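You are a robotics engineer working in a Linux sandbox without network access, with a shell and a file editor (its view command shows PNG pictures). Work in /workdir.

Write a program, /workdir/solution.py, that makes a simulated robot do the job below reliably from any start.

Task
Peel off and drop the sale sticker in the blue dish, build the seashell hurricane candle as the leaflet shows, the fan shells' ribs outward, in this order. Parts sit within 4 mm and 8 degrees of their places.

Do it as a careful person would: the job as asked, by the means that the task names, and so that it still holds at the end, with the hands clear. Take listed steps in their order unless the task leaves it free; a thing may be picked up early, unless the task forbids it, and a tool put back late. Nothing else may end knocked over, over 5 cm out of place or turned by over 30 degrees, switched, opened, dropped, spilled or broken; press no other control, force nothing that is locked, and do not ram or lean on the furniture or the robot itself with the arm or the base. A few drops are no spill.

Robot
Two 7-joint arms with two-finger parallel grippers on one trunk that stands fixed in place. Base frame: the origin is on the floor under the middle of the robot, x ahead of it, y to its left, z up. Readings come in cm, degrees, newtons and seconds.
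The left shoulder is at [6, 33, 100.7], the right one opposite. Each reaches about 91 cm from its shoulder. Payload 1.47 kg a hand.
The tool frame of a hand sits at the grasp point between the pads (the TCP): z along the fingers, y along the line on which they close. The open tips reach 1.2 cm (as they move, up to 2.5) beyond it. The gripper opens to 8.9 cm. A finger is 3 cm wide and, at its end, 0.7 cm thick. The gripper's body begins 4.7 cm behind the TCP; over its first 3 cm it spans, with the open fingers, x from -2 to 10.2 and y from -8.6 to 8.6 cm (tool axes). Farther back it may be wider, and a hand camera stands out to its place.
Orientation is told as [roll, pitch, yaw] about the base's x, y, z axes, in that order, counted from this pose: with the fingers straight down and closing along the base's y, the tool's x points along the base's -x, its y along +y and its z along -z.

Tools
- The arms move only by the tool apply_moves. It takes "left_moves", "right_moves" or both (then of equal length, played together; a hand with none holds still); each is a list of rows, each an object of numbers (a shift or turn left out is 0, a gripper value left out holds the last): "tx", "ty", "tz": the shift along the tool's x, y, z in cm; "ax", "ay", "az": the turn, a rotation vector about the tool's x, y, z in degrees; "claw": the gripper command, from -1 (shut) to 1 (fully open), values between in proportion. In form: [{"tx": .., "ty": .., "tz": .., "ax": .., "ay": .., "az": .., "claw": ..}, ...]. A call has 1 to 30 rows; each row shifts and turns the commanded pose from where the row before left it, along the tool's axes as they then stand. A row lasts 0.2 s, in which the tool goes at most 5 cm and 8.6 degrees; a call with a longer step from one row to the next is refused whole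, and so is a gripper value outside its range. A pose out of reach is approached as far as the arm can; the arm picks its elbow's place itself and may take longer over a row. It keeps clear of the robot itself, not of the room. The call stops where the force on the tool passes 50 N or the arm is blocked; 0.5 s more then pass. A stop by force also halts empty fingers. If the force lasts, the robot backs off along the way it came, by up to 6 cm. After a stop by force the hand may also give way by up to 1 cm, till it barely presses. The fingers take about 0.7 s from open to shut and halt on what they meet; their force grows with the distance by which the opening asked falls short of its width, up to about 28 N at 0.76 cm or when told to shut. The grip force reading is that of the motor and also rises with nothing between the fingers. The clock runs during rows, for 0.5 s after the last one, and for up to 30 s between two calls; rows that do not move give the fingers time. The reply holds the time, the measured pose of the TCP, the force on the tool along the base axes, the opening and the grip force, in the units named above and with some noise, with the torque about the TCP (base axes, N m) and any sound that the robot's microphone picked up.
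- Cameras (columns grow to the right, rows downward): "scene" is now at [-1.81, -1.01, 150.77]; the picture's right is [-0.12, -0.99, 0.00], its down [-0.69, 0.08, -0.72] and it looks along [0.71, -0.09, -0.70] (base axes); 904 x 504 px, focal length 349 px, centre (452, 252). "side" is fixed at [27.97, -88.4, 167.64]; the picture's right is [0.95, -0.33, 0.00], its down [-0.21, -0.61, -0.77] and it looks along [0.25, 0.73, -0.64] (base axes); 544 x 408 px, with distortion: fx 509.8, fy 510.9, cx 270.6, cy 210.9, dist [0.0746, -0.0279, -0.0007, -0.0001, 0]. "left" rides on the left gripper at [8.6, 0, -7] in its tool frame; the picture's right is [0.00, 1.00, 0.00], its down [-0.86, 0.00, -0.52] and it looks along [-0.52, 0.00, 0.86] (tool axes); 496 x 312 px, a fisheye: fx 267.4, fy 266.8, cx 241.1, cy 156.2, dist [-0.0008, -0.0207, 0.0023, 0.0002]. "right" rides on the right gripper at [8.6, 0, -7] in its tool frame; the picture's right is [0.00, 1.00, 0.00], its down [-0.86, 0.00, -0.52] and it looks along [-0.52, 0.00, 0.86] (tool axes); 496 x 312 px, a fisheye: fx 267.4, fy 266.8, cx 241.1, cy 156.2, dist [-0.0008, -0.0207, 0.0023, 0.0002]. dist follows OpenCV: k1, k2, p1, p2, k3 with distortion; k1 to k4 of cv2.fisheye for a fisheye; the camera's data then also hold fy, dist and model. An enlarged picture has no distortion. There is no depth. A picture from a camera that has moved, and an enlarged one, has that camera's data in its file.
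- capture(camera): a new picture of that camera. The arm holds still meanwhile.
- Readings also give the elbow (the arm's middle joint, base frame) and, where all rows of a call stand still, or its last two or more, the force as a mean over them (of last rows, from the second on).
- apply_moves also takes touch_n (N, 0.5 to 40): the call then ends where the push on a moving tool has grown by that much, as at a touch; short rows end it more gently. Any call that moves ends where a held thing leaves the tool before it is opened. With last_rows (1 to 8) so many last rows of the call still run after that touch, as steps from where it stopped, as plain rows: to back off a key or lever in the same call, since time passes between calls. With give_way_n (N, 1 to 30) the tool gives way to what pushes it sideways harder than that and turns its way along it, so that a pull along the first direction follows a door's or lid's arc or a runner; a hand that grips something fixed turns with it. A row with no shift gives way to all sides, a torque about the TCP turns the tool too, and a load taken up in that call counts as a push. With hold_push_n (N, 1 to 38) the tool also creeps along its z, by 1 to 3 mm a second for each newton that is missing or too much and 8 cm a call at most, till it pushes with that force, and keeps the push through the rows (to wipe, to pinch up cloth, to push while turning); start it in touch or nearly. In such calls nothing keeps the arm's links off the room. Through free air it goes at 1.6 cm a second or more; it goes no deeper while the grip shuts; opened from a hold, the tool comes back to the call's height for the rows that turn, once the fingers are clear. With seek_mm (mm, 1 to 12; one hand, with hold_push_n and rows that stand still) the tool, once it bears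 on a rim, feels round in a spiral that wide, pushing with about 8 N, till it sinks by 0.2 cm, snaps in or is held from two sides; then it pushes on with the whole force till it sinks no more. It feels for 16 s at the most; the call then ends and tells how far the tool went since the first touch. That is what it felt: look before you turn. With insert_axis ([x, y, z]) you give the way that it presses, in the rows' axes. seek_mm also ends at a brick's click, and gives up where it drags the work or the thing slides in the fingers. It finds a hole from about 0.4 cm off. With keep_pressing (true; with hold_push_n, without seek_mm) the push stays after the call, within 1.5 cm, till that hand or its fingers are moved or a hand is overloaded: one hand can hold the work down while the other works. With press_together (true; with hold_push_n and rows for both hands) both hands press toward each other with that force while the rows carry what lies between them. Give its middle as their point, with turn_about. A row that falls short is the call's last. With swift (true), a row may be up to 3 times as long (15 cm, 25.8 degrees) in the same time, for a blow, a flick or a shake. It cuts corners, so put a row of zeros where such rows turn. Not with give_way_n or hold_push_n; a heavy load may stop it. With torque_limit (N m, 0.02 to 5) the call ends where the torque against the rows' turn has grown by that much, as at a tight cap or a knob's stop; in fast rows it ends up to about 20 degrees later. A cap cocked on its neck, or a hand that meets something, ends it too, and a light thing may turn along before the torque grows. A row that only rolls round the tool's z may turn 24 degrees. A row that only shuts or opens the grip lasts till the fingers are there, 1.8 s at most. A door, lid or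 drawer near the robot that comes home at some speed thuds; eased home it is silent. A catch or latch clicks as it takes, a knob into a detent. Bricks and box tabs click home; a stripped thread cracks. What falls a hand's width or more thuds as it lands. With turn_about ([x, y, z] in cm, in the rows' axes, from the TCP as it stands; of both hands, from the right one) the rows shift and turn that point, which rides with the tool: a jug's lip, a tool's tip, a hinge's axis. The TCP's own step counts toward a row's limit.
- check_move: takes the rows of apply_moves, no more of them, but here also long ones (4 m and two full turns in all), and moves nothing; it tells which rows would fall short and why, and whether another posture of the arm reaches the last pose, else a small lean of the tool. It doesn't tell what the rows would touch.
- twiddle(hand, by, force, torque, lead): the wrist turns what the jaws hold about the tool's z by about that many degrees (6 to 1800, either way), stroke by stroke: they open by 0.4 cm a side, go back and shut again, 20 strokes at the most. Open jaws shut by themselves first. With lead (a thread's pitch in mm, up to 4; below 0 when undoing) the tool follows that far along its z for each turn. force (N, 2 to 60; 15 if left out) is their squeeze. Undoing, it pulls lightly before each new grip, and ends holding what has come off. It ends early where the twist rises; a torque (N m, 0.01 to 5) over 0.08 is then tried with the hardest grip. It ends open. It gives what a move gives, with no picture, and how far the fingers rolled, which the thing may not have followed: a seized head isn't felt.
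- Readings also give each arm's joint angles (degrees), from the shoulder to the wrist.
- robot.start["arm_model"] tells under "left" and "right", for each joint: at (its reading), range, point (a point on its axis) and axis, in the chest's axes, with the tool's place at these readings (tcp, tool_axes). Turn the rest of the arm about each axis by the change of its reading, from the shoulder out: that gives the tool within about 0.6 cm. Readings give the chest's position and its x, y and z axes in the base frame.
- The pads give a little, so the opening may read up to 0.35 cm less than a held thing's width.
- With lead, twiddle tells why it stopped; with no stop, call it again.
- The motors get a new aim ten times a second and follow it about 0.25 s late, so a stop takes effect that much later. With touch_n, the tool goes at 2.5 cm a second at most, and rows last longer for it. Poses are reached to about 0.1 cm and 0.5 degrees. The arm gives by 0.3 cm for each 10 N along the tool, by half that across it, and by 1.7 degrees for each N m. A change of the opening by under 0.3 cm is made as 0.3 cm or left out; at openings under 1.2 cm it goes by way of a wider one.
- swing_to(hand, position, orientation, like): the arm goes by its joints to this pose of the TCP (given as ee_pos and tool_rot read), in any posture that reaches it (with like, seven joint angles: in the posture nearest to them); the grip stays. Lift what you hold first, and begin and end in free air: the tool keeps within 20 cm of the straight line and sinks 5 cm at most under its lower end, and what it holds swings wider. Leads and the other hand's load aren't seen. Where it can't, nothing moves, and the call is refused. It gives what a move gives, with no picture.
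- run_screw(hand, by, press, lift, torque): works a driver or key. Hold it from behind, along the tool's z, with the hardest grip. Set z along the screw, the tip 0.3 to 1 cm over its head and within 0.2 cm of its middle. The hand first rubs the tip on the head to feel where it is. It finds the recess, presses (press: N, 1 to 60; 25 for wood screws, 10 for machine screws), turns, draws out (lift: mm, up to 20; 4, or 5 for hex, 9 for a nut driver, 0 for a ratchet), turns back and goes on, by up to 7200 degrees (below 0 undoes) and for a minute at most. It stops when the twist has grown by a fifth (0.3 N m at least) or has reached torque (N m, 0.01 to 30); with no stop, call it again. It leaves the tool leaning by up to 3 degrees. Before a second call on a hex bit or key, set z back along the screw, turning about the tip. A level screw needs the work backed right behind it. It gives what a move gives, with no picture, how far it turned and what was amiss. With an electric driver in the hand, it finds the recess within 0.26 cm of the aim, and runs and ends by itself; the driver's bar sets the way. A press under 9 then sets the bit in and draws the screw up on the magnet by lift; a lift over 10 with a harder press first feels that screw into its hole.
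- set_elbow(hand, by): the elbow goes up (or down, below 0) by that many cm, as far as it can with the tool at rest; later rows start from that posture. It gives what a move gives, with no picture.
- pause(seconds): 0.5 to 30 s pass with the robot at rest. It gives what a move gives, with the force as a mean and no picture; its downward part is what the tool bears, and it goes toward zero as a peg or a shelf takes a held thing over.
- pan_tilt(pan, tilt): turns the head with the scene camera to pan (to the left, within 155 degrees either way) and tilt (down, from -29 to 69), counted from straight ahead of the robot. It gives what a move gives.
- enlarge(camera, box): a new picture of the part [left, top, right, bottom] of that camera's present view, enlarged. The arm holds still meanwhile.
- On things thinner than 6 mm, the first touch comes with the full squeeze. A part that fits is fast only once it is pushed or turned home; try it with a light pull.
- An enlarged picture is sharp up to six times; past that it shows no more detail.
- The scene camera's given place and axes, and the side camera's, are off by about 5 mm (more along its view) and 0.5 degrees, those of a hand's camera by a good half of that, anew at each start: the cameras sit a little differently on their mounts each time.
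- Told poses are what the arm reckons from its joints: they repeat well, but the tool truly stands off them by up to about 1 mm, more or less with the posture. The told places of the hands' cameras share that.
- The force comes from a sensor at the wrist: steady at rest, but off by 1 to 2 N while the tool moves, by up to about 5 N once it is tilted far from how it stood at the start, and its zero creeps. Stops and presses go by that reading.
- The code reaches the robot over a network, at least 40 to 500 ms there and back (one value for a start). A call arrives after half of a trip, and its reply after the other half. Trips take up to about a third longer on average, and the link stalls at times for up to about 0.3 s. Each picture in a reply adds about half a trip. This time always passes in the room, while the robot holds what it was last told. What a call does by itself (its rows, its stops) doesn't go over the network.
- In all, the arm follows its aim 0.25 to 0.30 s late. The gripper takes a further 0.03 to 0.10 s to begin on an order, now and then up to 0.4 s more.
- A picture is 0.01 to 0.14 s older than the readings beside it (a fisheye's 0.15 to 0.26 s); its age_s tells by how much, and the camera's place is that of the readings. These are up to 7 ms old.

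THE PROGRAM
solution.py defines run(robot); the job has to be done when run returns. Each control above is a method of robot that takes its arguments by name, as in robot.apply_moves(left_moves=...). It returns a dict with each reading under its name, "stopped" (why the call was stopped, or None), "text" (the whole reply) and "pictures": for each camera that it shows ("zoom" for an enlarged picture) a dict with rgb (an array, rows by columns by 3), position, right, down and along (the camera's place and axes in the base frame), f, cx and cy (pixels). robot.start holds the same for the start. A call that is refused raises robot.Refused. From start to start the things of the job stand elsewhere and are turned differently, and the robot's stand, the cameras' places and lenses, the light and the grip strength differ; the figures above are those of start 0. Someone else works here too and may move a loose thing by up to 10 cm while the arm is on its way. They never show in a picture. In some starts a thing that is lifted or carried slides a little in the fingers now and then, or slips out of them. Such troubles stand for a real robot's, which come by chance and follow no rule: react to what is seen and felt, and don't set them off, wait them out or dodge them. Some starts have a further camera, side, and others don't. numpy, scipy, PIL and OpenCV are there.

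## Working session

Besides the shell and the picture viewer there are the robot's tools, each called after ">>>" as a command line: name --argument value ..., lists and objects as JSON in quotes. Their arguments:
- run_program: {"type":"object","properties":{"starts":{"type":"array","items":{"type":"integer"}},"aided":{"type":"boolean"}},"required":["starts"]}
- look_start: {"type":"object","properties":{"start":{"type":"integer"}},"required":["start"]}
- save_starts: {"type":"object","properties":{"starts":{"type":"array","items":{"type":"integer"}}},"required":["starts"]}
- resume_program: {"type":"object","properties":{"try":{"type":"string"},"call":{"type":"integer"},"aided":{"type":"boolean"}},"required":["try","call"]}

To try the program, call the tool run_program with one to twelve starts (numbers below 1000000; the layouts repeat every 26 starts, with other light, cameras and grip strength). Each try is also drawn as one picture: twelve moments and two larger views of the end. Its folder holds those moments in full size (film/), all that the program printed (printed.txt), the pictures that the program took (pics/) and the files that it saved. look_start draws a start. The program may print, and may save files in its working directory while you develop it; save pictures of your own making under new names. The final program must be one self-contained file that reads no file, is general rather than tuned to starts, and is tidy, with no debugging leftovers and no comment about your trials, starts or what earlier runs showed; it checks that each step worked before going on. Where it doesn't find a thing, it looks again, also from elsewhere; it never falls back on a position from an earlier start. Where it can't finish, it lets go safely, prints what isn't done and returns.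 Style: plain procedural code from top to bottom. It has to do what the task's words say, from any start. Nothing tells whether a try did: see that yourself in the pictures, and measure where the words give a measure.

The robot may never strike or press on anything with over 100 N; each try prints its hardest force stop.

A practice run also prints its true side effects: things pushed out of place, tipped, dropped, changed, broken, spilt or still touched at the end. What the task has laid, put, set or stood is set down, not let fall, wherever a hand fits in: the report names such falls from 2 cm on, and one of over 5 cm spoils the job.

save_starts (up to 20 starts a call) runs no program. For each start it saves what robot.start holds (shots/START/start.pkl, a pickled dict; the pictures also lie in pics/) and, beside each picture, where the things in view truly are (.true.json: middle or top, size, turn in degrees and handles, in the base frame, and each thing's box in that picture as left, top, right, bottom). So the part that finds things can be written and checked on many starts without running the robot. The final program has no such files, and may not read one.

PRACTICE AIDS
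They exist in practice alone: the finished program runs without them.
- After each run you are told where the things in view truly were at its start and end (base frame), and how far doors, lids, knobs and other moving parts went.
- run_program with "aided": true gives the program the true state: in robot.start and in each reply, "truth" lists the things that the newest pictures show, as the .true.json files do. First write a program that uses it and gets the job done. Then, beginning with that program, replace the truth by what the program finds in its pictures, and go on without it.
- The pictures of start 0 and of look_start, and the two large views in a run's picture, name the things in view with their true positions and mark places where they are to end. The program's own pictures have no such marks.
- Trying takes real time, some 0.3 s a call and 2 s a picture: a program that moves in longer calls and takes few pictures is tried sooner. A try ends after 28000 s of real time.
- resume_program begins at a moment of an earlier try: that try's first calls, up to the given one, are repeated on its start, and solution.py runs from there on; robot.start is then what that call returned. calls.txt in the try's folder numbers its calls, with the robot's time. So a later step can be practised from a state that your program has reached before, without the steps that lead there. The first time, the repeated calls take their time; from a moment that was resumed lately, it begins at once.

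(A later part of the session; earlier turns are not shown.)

View /workdir/v/a.png

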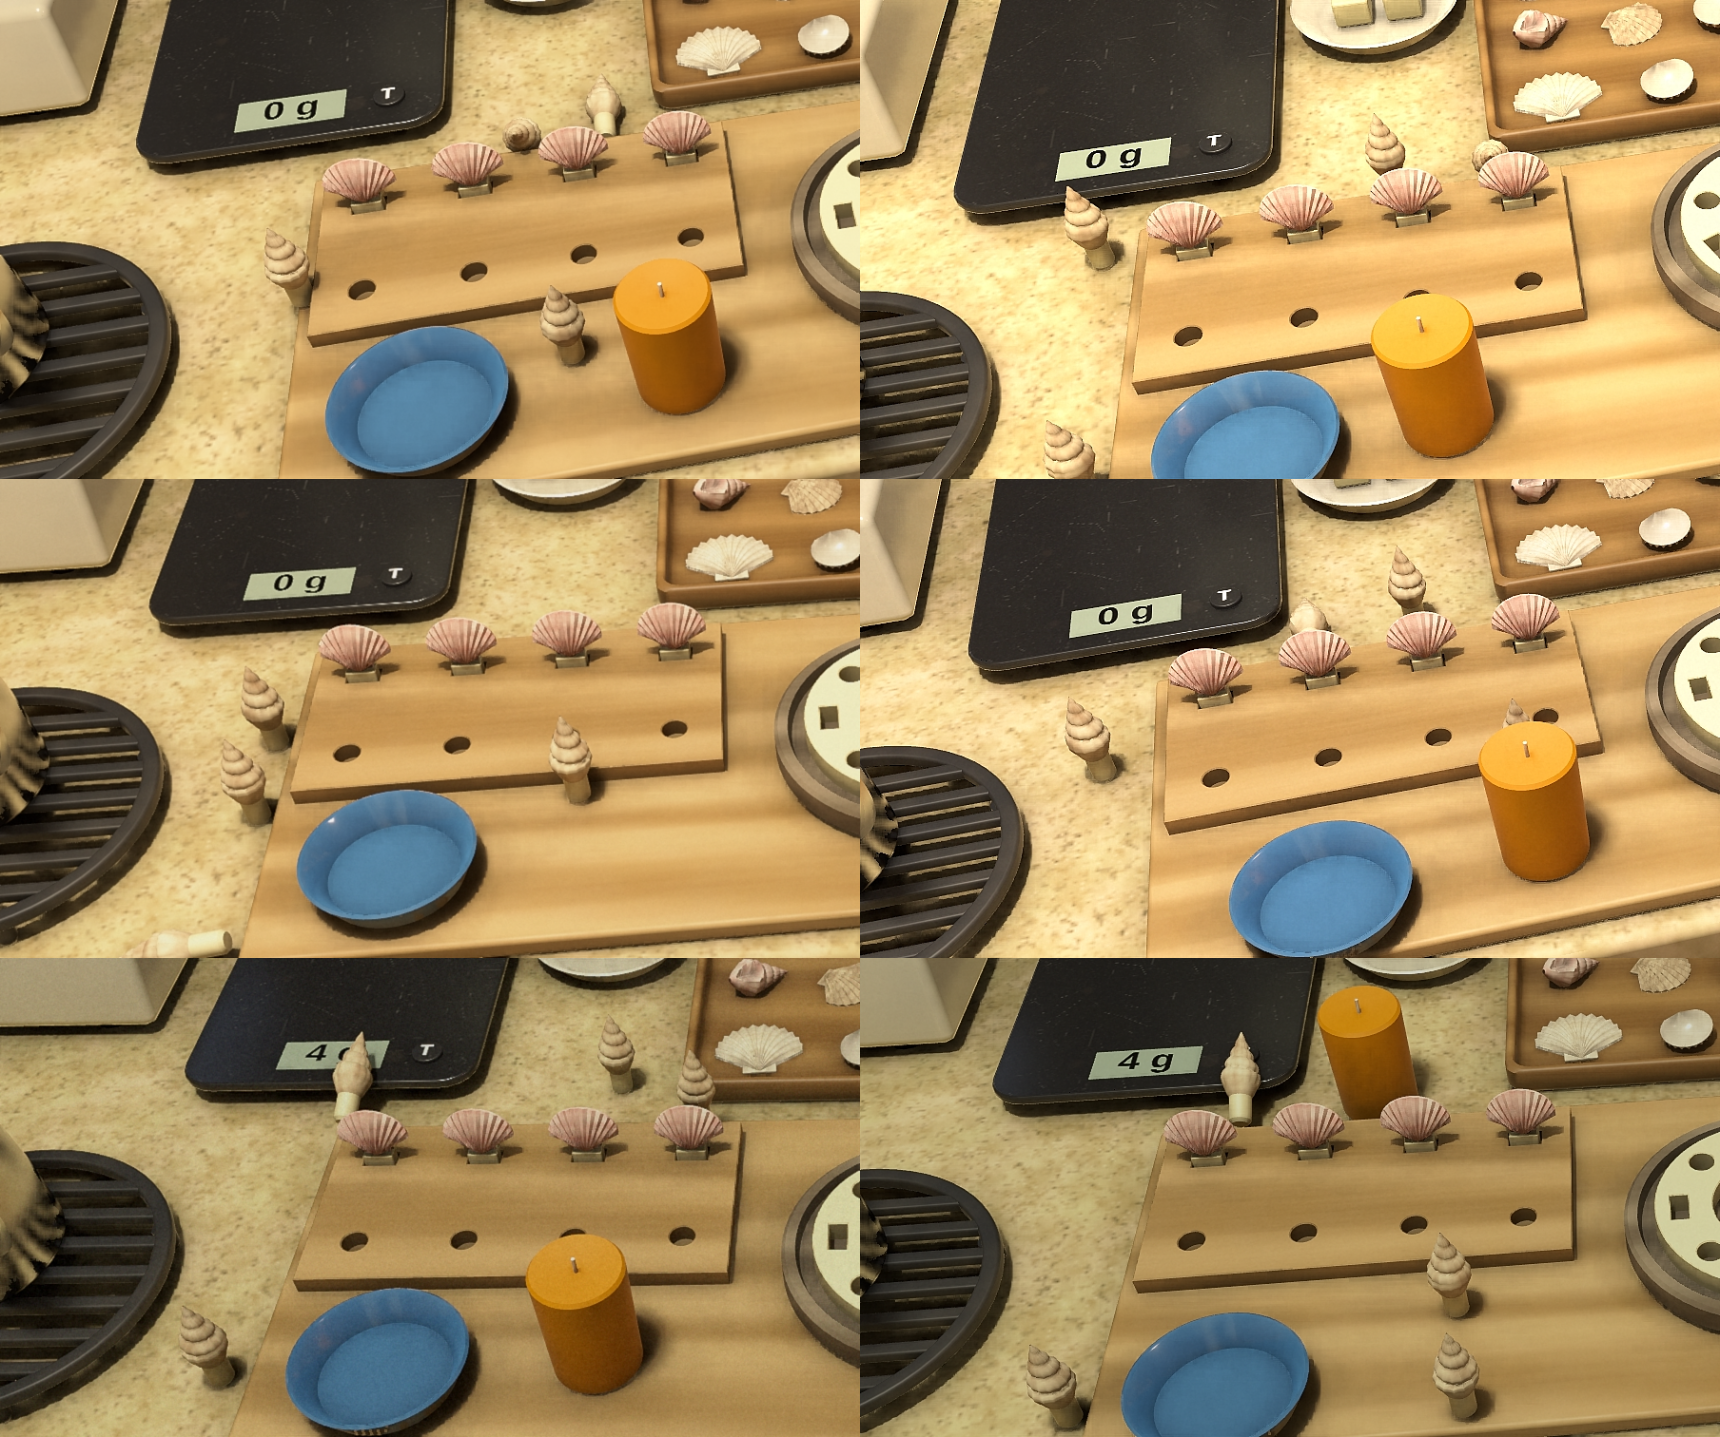

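View /workdir/v/b.png

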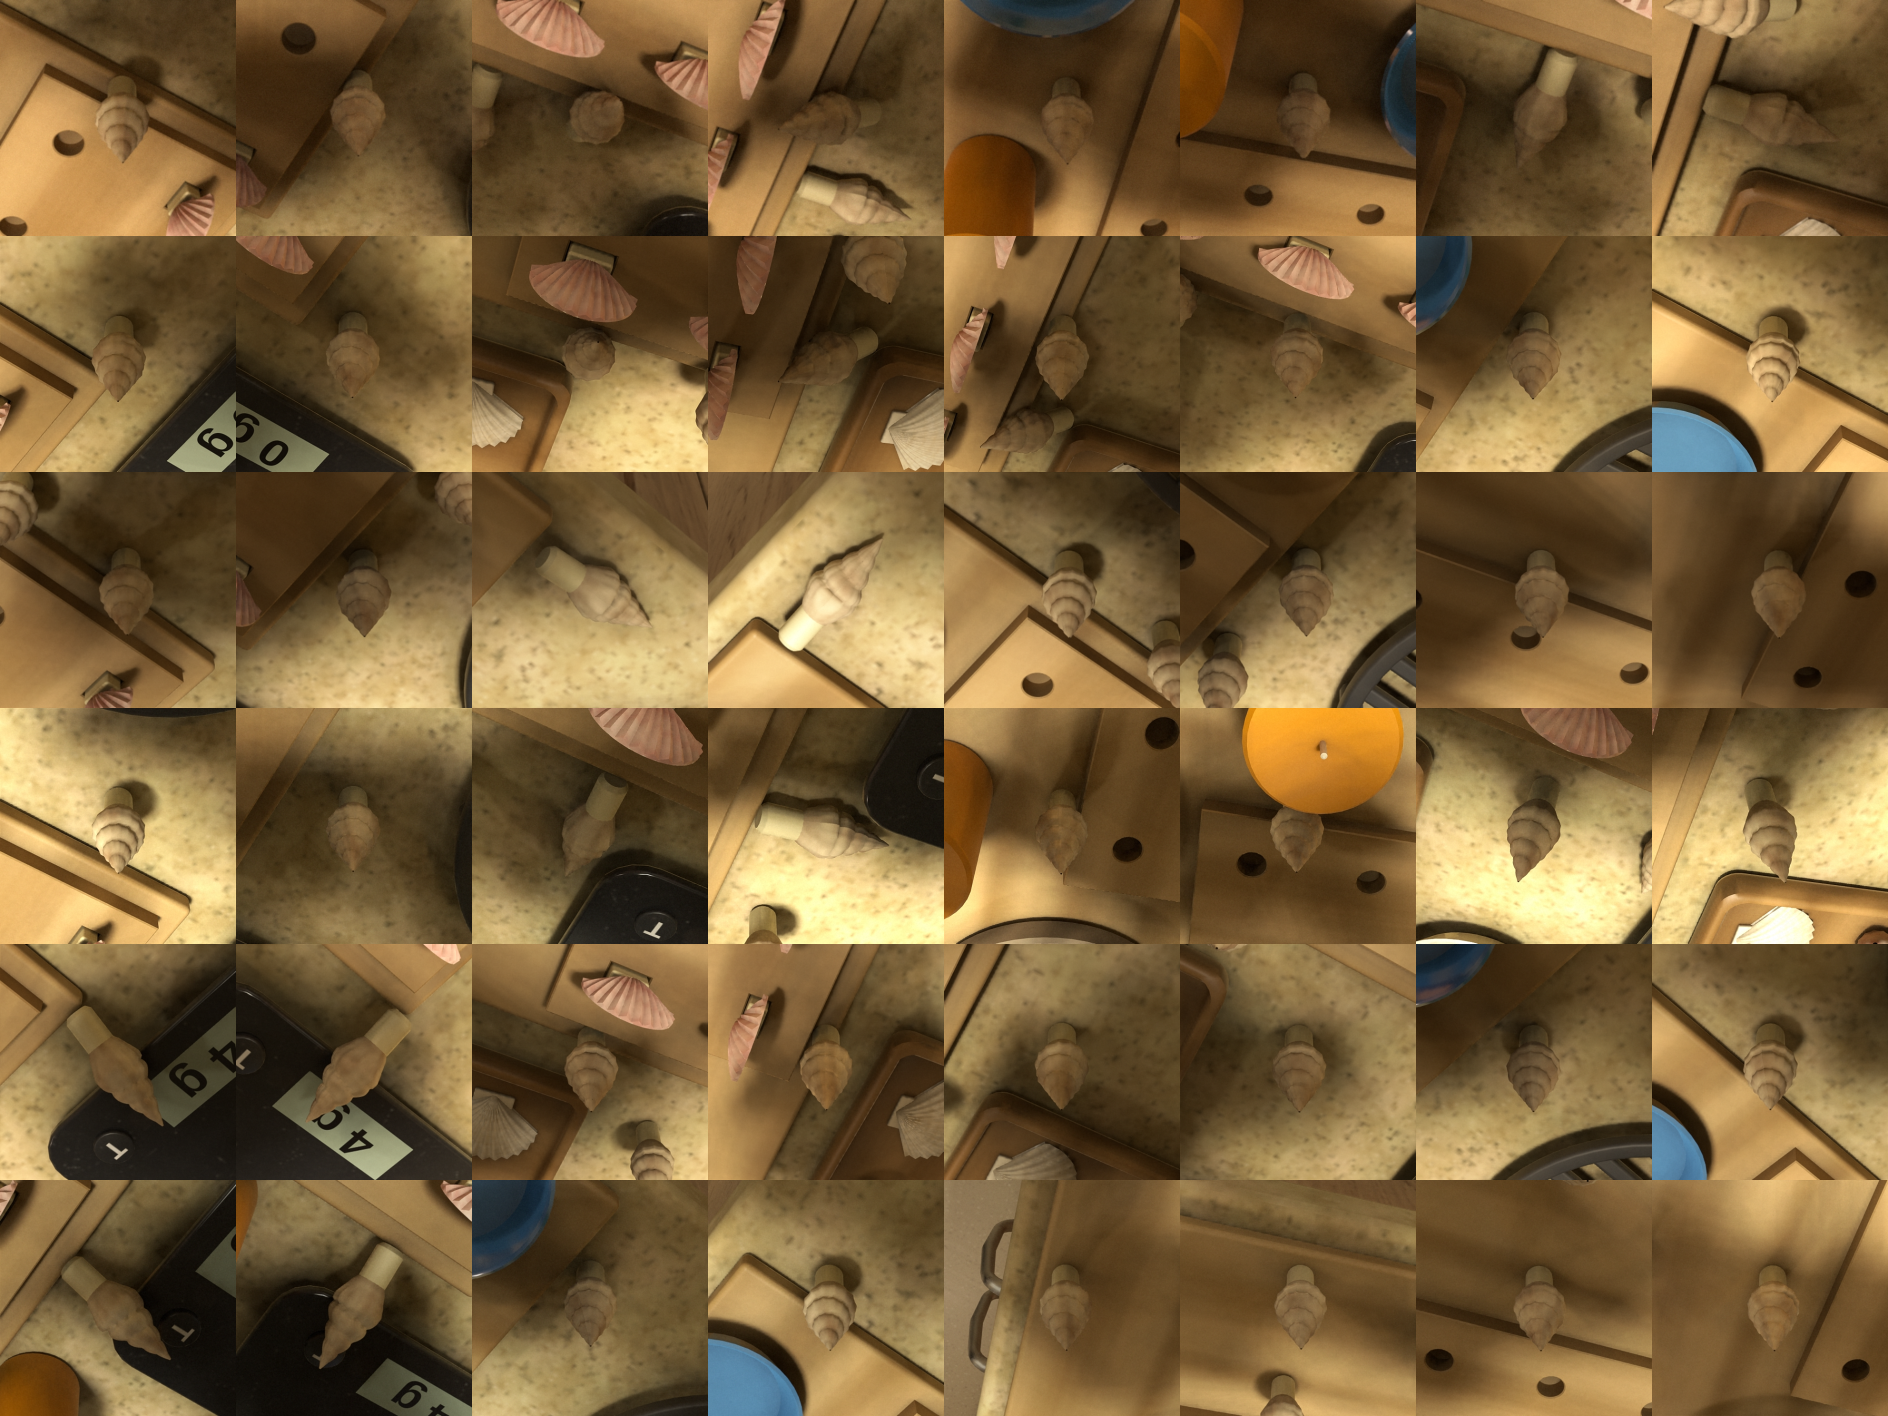

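```bash
cd /workdir; ls; cat base.py
```

```text
base.py
cal0.npy
data.py
ex1.py
ex2.py
ex3.py
ex4.py
ex5.py
ex6.py
kin.py
meas1.py
mk.py
mont.py
pics
runs
shots
solution.py
start0
tab.py
tab.txt
v
import numpy as np, cv2, pickle, json
from scipy.spatial.transform import Rotation as Rot
np.set_printoptions(precision=2,suppress=True,linewidth=150)
R0=np.diag([-1.0,1.0,-1.0]); RD=np.diag([1.0,-1.0,-1.0]); UP=np.array([0,0,1.0])
SH={'left':np.array([6,33,100.7]),'right':np.array([6,-33,100.7])}
S={}
def rv(v): return Rot.from_rotvec(np.radians(v)).as_matrix()
def rot(rpy): return Rot.from_euler('xyz',rpy,degrees=True).as_matrix()@R0
def wrap(a): return (a+180)%360-180
def ori(az,lean=0,roll=0): return rv([0,0,az])@rv([0,lean,0])@rv([roll,0,0])@RD
def dirv(az): return np.array([np.cos(np.radians(az)),np.sin(np.radians(az)),0])
def azim(v): return np.degrees(np.arctan2(v[1],v[0]))
def ext(w): return 2.5-5.75*(1-np.sqrt(1-((w/2-.8)/5.75)**2))
def init(robot):
    S['robot']=robot; S['r']=robot.start; S['T']=robot.start.get('truth'); S['pics']=dict(robot.start['pictures'])
    for c in('left','right','scene'):
        if c not in S['pics']: S['pics'].update(robot.capture(camera=c)['pictures'])
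def pose(h):
    r=S['r']; return np.array(r[h+'_ee_pos'],float),rot(r[h+'_tool_rot'])
def split(h,p,R):
    z=R[:,2]; ax=np.cross(-UP,z); s=np.linalg.norm(ax)
    tilt=ax/max(s,1e-9)*np.degrees(np.arctan2(s,-z[2]))
    az=azim((rv(tilt).T@R)[:,0]); a0=azim(p-SH[h])
    return tilt,a0+wrap(az-a0)
def reach(h,p,R):
    d=p-24.68*R[:,2]-SH[h]; al=d@R[:,2]; u=d-al*R[:,2]; n=np.linalg.norm(u)
    return np.hypot(al,n-7.6),np.degrees(np.arctan2(u@R[:,1],u@R[:,0]))
def rows(h,rw,**kw):
    S['r']=S['robot'].apply_moves(**{h+'_moves':rw},**kw); return S['r']
def go(h,p,R=None,step=4.5,w=None,settle=0,**kw):
    p0,Ra=pose(h); R=Ra if R is None else R; p=np.array(p,float)
    t0,a0=split(h,p0,Ra); t1,a1=split(h,p,R)
    if np.linalg.norm(p-p0)<6 and abs(wrap(a1-a0))<20: a1=a0+wrap(a1-a0)
    n=int(max(1,np.ceil(np.linalg.norm(p-p0)/step),np.ceil((abs(a1-a0)+np.linalg.norm(t1-t0))/8.3)))
    rw=[];Rp=Ra
    for i in range(1,n+1):
        s=i/n; Rn=rv(t0+(t1-t0)*s)@ori(a0+(a1-a0)*s)
        t=Rp.T@(p-p0)/n; a=np.degrees(Rot.from_matrix(Rp.T@Rn).as_rotvec()); Rp=Rn
        rw.append(dict(zip(('tx','ty','tz','ax','ay','az'),map(float,np.r_[t,a]))))
    if w is not None: rw[0]['claw']=float(np.clip(w/8.89*2-1,-1,1))
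    rw+=[{'tx':0.0}]*settle
    for i in range(0,len(rw),30):
        r=rows(h,rw[i:i+30],**kw)
        if r['stopped']: break
    e=np.linalg.norm(pose(h)[0]-p)
    if e>.25 and not r['stopped']: print('SHORT',h,p,pose(h)[0],np.array(reach(h,p,R)))
    return r
def jaw(h,w): return rows(h,[{'claw':float(np.clip(w/8.89*2-1,-1,1))}])
def show(h,tag=''):
    r=S['r']; extra=[l for l in r['text'].split('\n') if not l.startswith(('time','left_','right_','chest','head','left joints','right joints','stopped'))]
    print(tag,'t',r['time'],r[h+'_ee_pos'],r[h+'_tool_rot'],'F',r[h+'_contact_force'],'o',r[h+'_opening'],'g',r[h+'_grip_force'],(r['stopped'] or '')[:70],extra or '')
def project(c,P):
    P=np.atleast_2d(P)-c['position']
    x,y,z=P@c['right'],P@c['down'],P@c['along']
    if c.get('model')=='fisheye':
        r=np.hypot(x,y)+1e-9; th=np.arctan2(r,z); k=c['dist']
        d=th*(1+k[0]*th**2+k[1]*th**4+k[2]*th**6+k[3]*th**8)
        u,v=x/r*d,y/r*d
    else: u,v=x/z,y/z
    return np.stack([c['f']*u+c['cx'],c.get('fy',c['f'])*v+c['cy']],-1)
def camnow(name):
    c=dict(S['pics'][name])
    if name in SH:
        p,R=pose(name); c.update(position=p+R@[8.6,0,-7],right=R@[0,1,0],down=R@[-.856,0,-.517],along=R@[-.517,0,.856])
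    elif 'scene' in S: c=S['scene']
    return c
def zoom(camname,P,halfcm,asp=None):
    c=camnow(camname); asp=asp or (1.79 if camname=='scene' else 1)
    u=project(c,P)[0]; d=np.linalg.norm(np.array(P)-c['position']); w=halfcm/d*c['f']
    H,W=c['rgb'].shape[:2]
    box=[int(max(0,u[0]-w*asp)),int(max(0,u[1]-w)),int(min(W,u[0]+w*asp)),int(min(H,u[1]+w))]
    r=S['robot'].enlarge(camera=camname,box=box); S['T']=r.get('truth')
    return r['pictures']['zoom']
def look():
    r=S['robot'].capture(camera='scene'); S['T']=r.get('truth'); S['scene']=r['pictures']['scene']
def things(name,T=None):
    T=T or S['T']; T=T['things'] if isinstance(T,dict) else T
    return [t for t in T if name in t['name']]
def near(name,p,T=None):
    L=things(name,T); return min(L,key=lambda t:np.linalg.norm(np.array(t['centre'])-p)) if L else None
def brief(t): return t and (t['centre'],t['yaw'],t['tilt'])

CAM=np.array([8.6,0,-7]); ALONG=np.array([-.517,0,.856])
def viewpose(h,P,rel,d,zmin=103.5):
    P=np.array(P,float); a0=azim(P-SH[h]); best=None
    for tilt in(0,8,16,24,32):
        for da in(0,15,-15,30,-30):
            for dd in(0,2,4,6,9):
                R=rv(-tilt*dirv(a0+90))@ori(a0+rel+da); p=P-R@(ALONG*(d+dd)+CAM); r,j=reach(h,p,R)
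                low=min((p+R@[x,y,z])[2] for x,y,z in((0,5,2),(0,-5,2),(10,0,-5)))
                if r<63.3 and abs(j)<150 and low>zmin:
                    c=tilt+abs(da)*.7+dd*2
                    if best is None or c<best[0]: best=(c,p,R)
    return best and best[1:]
```

```bash
cd /workdir; cat ex6.py; cat meas1.py; cat data.py; cat kin.py; cat mk.py
```

```text
def run(robot):
    init(robot); log=[]; T0=S['T']
    def keep(tag,h,z,P=None): log.append(dict(tag=tag,hand=h,pic=z,P=P,pose=pose(h) if h in SH else None,opening=S['r'].get(h+'_opening'),joints=S['r'].get(h+'_joint angles')))
    def view(h,P,rel,d,hw,tag,zmin=103.5):
        v=viewpose(h,P,rel,d,zmin)
        if not v: print('noview',tag); return
        go(h,*v,settle=1); keep(tag,h,zoom(h,P,hw),P); return True
    go('left',[24,44,118],ori(100)); go('right',[24,-44,118],ori(-100))
    bed=np.array(things('wax bed',T0)[0]['centre'])
    S['r']=robot.pan_tilt(pan=float(azim(bed)),tilt=46); look(); keep('scene','scene',S['scene']); T=S['T']
    keep('sbed','scene',zoom('scene',bed,9))
    keep('sleft','scene',zoom('scene',bed+[3,25,1],13)); keep('sright','scene',zoom('scene',bed+[2,-25,3],13))
    al={}
    for TT in(T0,T):
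        for t in things('',TT): al[(t['name'],tuple(t['centre']))]=t
    al=list(al.values()); C=lambda n:[np.array(t['centre']) for t in al if n in t['name']]
    for h in('right','left'):
        for rel in(135,-135):
            view(h,bed+[0,0,1.2],rel,24,8,'bed',106)
            keep('fingers',h,robot.capture(camera=h)['pictures'][h])
        if h=='right':
            view(h,C('small glass')[0]+[0,0,2],-135,24,6,'glass',106.5); view(h,C('small glass')[0]+[0,0,2],135,24,6,'glass',106.5)
            view(h,C('chimney')[0]+[0,0,4],135,28,11,'chimney',108)
            for p in C('spiral')+C('candle'):
                if p[1]<bed[1]:
                    for rel in(135,-135): view(h,p,rel,22,5,'spiral' if p[2]<95.5 else 'candle',106)
            go('right',[24,-44,118],ori(-100))
        else:
            f=np.mean(C('fan shell'),0)
            view(h,f+[-4,2,0],-140,34,19,'region',107); view(h,f+[-4,2,0],140,34,19,'region',107)
            view(h,f,140,24,11,'fans')
            for k,p in enumerate([p for p in C('spiral') if p[1]>bed[1]]):
                for rel in((135,-135) if k%2==0 else (-135,135)): view(h,p,rel,20,4.5,'spiral',102.5 if p[1]<bed[1]+31 else 106)
            for p in C('candle'):
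                if p[1]>bed[1]: view(h,p+[0,0,2],135,22,6,'candle')
    for l in log: l['pic']['rgb']=cv2.imencode('.png',l['pic']['rgb'])[1]
    pickle.dump((log,al),open('log.pkl','wb'))
import numpy as np,cv2,pickle
from scipy.spatial.transform import Rotation as Rot
from scipy.optimize import least_squares
from scipy.ndimage import map_coordinates,gaussian_filter
np.set_printoptions(precision=3,suppress=True,linewidth=150)
L=pickle.load(open('runs/007_start0/log.pkl','rb'))
def cam(l,c):
    p=l['pic'];A=np.array([p['right'],p['down'],p['along']]).T
    return p['position']+A@c[:3],A@Rot.from_rotvec(c[3:]).as_matrix()
def proj(l,c,P):
    o,A=cam(l,c);q=(P-o)@A;p=l['pic'];return np.stack([p['f']*q[:,0]/q[:,2]+p['cx'],p['f']*q[:,1]/q[:,2]+p['cy']],-1)
def model(g):
    Ro,Ri,rh,Rh,Rs,a,b=g;P=[];N=[]
    t=np.linspace(0,2*np.pi,80,endpoint=False);u=np.c_[np.cos(t),np.sin(t)]
    P+=[u*Ro,u[::2]*Ri];N+=[u,-u[::2]]
    for k in range(4):
        an=k*np.pi/2;e=np.array([np.cos(an),np.sin(an)]);f=np.array([-e[1],e[0]]);d=(e+f)/2**.5
        P+=[d*Rh+u[::5]*rh];N+=[-u[::5]]
        s=np.linspace(-.7,.7,5)[:,None];s3=np.linspace(-.5,.5,3)[:,None]
        for sg in(1,-1):
            P+=[e*(Rs+sg*b)+f*s*a,e*Rs+f*sg*a+e*s3*b];N+=[np.tile(-sg*e,(5,1)),np.tile(-sg*f,(3,1))]
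    return np.vstack(P),np.vstack(N)
def world(b,P):
    c,s=np.cos(b[3]),np.sin(b[3]);return np.c_[b[0]+c*P[:,0]-s*P[:,1],b[1]+s*P[:,0]+c*P[:,1],np.full(len(P),b[2])]
V=[l for l in L if l['tag']=='bed']
x=np.r_[53.8,-6,94.6,0, 5.95,2.93,.72,4.6,4.6,1,.55,np.zeros(12)]
def cc(x,l): return x[11:17] if l['hand']=='left' else x[17:23]
for rng in(14,8,4,3,3):
    obs=[]
    P,N=model(x[4:11])
    for l in V:
        g=gaussian_filter(l['pic']['rgb'].astype(float)[:,:,1],0.8)
        u=proj(l,cc(x,l),world(x,P));n=proj(l,cc(x,l),world(x,P+N*.01))-u
        tt=proj(l,cc(x,l),world(x,P+N[:,::-1]*[1,-1]*.01))-u;m=tt[:,::-1]*[1,-1];m/=np.linalg.norm(m,axis=1)[:,None];m*=np.sign((m*n).sum(1))[:,None]
        s=np.arange(-rng,rng+.01,.25);q=u[:,None]+m[:,None]*s[None,:,None]
        pr=map_coordinates(g,[q[...,1],q[...,0]],order=1);d=-np.gradient(pr,axis=1)
        i=d.argmax(1);w=np.clip(d-.6*d.max(1)[:,None],0,None)*(abs(s[None]-s[i][:,None])<2);off=(w*s).sum(1)/(w.sum(1)+1e-9)
        obs.append((u+m*off[:,None],m,d.max(1)>1.5))
    def res(x,split=False):
        P,N=model(x[4:11]);r=[((proj(l,cc(x,l),world(x,P))-o)*m).sum(1)*ok for l,(o,m,ok) in zip(V,obs)]
        return r if split else np.concatenate(r+[[1000*(x[2]-94.6)]]+[x[11:].reshape(2,6).ravel()/np.tile([.3]*3+[.005]*3,2)])
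    x=least_squares(res,x,loss='soft_l1',f_scale=.5).x
    print(x[:11],x[11:14],np.degrees(x[14:17]),x[17:20],np.degrees(x[20:]),np.std(res(x)))
for l,(o,m,ok) in zip(V,obs):
    P,N=model(x[4:11])
    b=least_squares(lambda b:((proj(l,cc(x,l),world(b,P))-o)*m).sum(1)*ok,x[:4],loss='soft_l1',f_scale=.5)
    print(l['hand'],b.x-x[:4],np.std(b.fun).round(2))
np.save('cal0.npy',x)
def ortho(l,O,U,W,ur,wr,k=80):
    u,w=np.meshgrid(np.arange(ur[0],ur[1],1/k),np.arange(wr[1],wr[0],-1/k))
    P=np.array(O)+u[...,None]*np.array(U)+w[...,None]*np.array(W)
    q=proj(l,cc(x,l),P.reshape(-1,3)).reshape(*u.shape,2).astype('float32')
    im=cv2.remap(l['pic']['rgb'][:,:,::-1].copy(),q[...,0],q[...,1],cv2.INTER_CUBIC)
    for a in np.arange(np.ceil(ur[0]),ur[1],.5):
        X=int((a-ur[0])*k); im[::(3 if a%1==0 else 9),X]=(255,0,0)
    for a in np.arange(np.ceil(wr[0]),wr[1],.5):
        Y=int((wr[1]-a)*k); im[min(Y,len(im)-1),::(3 if a%1==0 else 9)]=(255,0,0)
        if a%1==0: cv2.putText(im,'%d'%a,(2,Y),0,.5,(0,0,255))
    return im
a=ortho(L[18],[51.8,14,92.2],[0,-1,0],[0,0,1],(-2.5,2.5),(-1,8.5))
b=ortho(L[19],[61.2,12.3,92.2],[0,-1,0],[0,0,1],(-2.5,2.5),(-1,8.5))
an=np.radians(-132+270);n=np.array([np.cos(an),np.sin(an),0]);print(n)
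c=ortho(L[23],np.array([44.4,-23.3,92.2])+n*2.85,[-n[1],n[0],0],[0,0,1],(-3.5,3.5),(-1,8.5))
d=ortho(L[24],[44.4,-23.3,92.2],-n,[0,0,1],(-4.5,3.5),(-1,8.5))
cv2.imwrite('v/a.png',np.hstack([a,b,c,d]))
import pickle,cv2,glob,numpy as np
np.set_printoptions(precision=2,suppress=True,linewidth=170)
def load(d):
    L,T=pickle.load(open(d+'/log.pkl','rb'))
    for l in L: l['pic']['rgb']=cv2.imdecode(l['pic']['rgb'],1)
    return L,T
def sets(pat='runs/011_*'): return sorted(glob.glob(pat),key=lambda d:int(d.split('start')[-1]))
def sheet(ims,cols,w,out='v/a.png'):
    ims=[cv2.resize(im,(w,int(im.shape[0]*w/im.shape[1])),interpolation=cv2.INTER_AREA) for im in ims]; rows=[]
    for i in range(0,len(ims),cols):
        g=ims[i:i+cols]; h=max(a.shape[0] for a in g)
        g=[np.pad(a,((0,h-a.shape[0]),(0,0),(0,0))) for a in g]
        while len(g)<cols: g.append(np.zeros_like(g[0]))
        rows.append(np.hstack(g))
    cv2.imwrite(out,np.vstack(rows)[:,:,::-1])
import numpy as np,pickle,json,glob
from scipy.spatial.transform import Rotation as Rot
def truth(s):
    T={}
    for f in glob.glob(f'shots/{s}/pics/*.true.json'):
        for t in json.load(open(f))['things']: T[(t['name'],tuple(t['centre']))]=t
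    return list(T.values())
def fk(m,q):
    R=np.eye(3);t=np.zeros(3);pts=[];axs=[]
    for p,a,q0,qi in zip(m['point'],m['axis'],m['at'],q):
        p=np.array(p);a=np.array(a)/np.linalg.norm(a)
        pts.append(R@p+t);axs.append(R@a)
        Q=Rot.from_rotvec(a*np.radians(qi-q0)).as_matrix()
        t=R@(p-Q@p)+t;R=R@Q
    return R@np.array(m['tcp'])+t,R@np.array(m['tool_axes']).T,np.array(pts),np.array(axs)
if __name__=='__main__':
    st=pickle.load(open('shots/0/start.pkl','rb'))
    np.set_printoptions(precision=2,suppress=True)
    for h in('left','right'):
        m=st['arm_model'][h]
        p,R,pts,axs=fk(m,np.zeros(7)); print(h,p,R,pts,axs,sep='\n')
        for j4 in(-3,0,5,10,15,20,25,30,40): 
            p,R,pts,axs=fk(m,[0,0,0,j4,0,0,0]); print(j4,round(np.linalg.norm(pts[4]-pts[0]),2),end='; ')
        print()
    L=pickle.load(open('runs/007_start0/log.pkl','rb'))
    for l in L[::3]:
        p,R,pts,axs=fk(st['arm_model'][l['hand']],l['joints']); print(p+[0,0,100.69]-l['pose'][0],np.degrees(Rot.from_matrix(R.T@l['pose'][1]).as_rotvec()))
    def reach(h,p):
        sh=np.array([6,33 if h=='left' else -33,100.7]); d=np.hypot(*(np.array(p[:2])-sh[:2]))-7.6; return np.hypot(d,p[2]+24.7-sh[2])
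    for s in range(26):
        T=truth(s); o=[]
        for n,z in(('wax bed',99),('pink fan shell',99),('brown spiral shell',97),('small glass',101),('tall orange candle',102),('glass chimney',106),('blue dish',100)):
            ts=sorted([t for t in T if t['name']==n],key=lambda t:t['centre'][1])
            o.append(n.split()[-2][:3]+n.split()[-1][:2]+' '+' '.join('%d/%d'%(reach('left',t['centre'][:2]+[z]),reach('right',t['centre'][:2]+[z])) for t in ts))
        print(s,' | '.join(o))
import sys,cv2,numpy as np
out,cols,w=sys.argv[1],int(sys.argv[2]),int(sys.argv[3])
ims=[]
for f in sys.argv[4:]:
    im=cv2.imread(f); s=w/im.shape[1]; im=cv2.resize(im,None,fx=s,fy=s,interpolation=cv2.INTER_AREA if s<1 else cv2.INTER_CUBIC)
    cv2.putText(im,f.split('/')[-1][:-4],(3,14),0,0.5,(0,0,255),1); ims.append(im)
rows=[]
for i in range(0,len(ims),cols):
    g=ims[i:i+cols]; h=max(a.shape[0] for a in g)
    g=[np.pad(a,((0,h-a.shape[0]),(0,w-a.shape[1]),(0,0))) for a in g]
    while len(g)<cols: g.append(np.zeros_like(g[0]))
    rows.append(np.hstack(g))
cv2.imwrite(out,np.vstack(rows))
```

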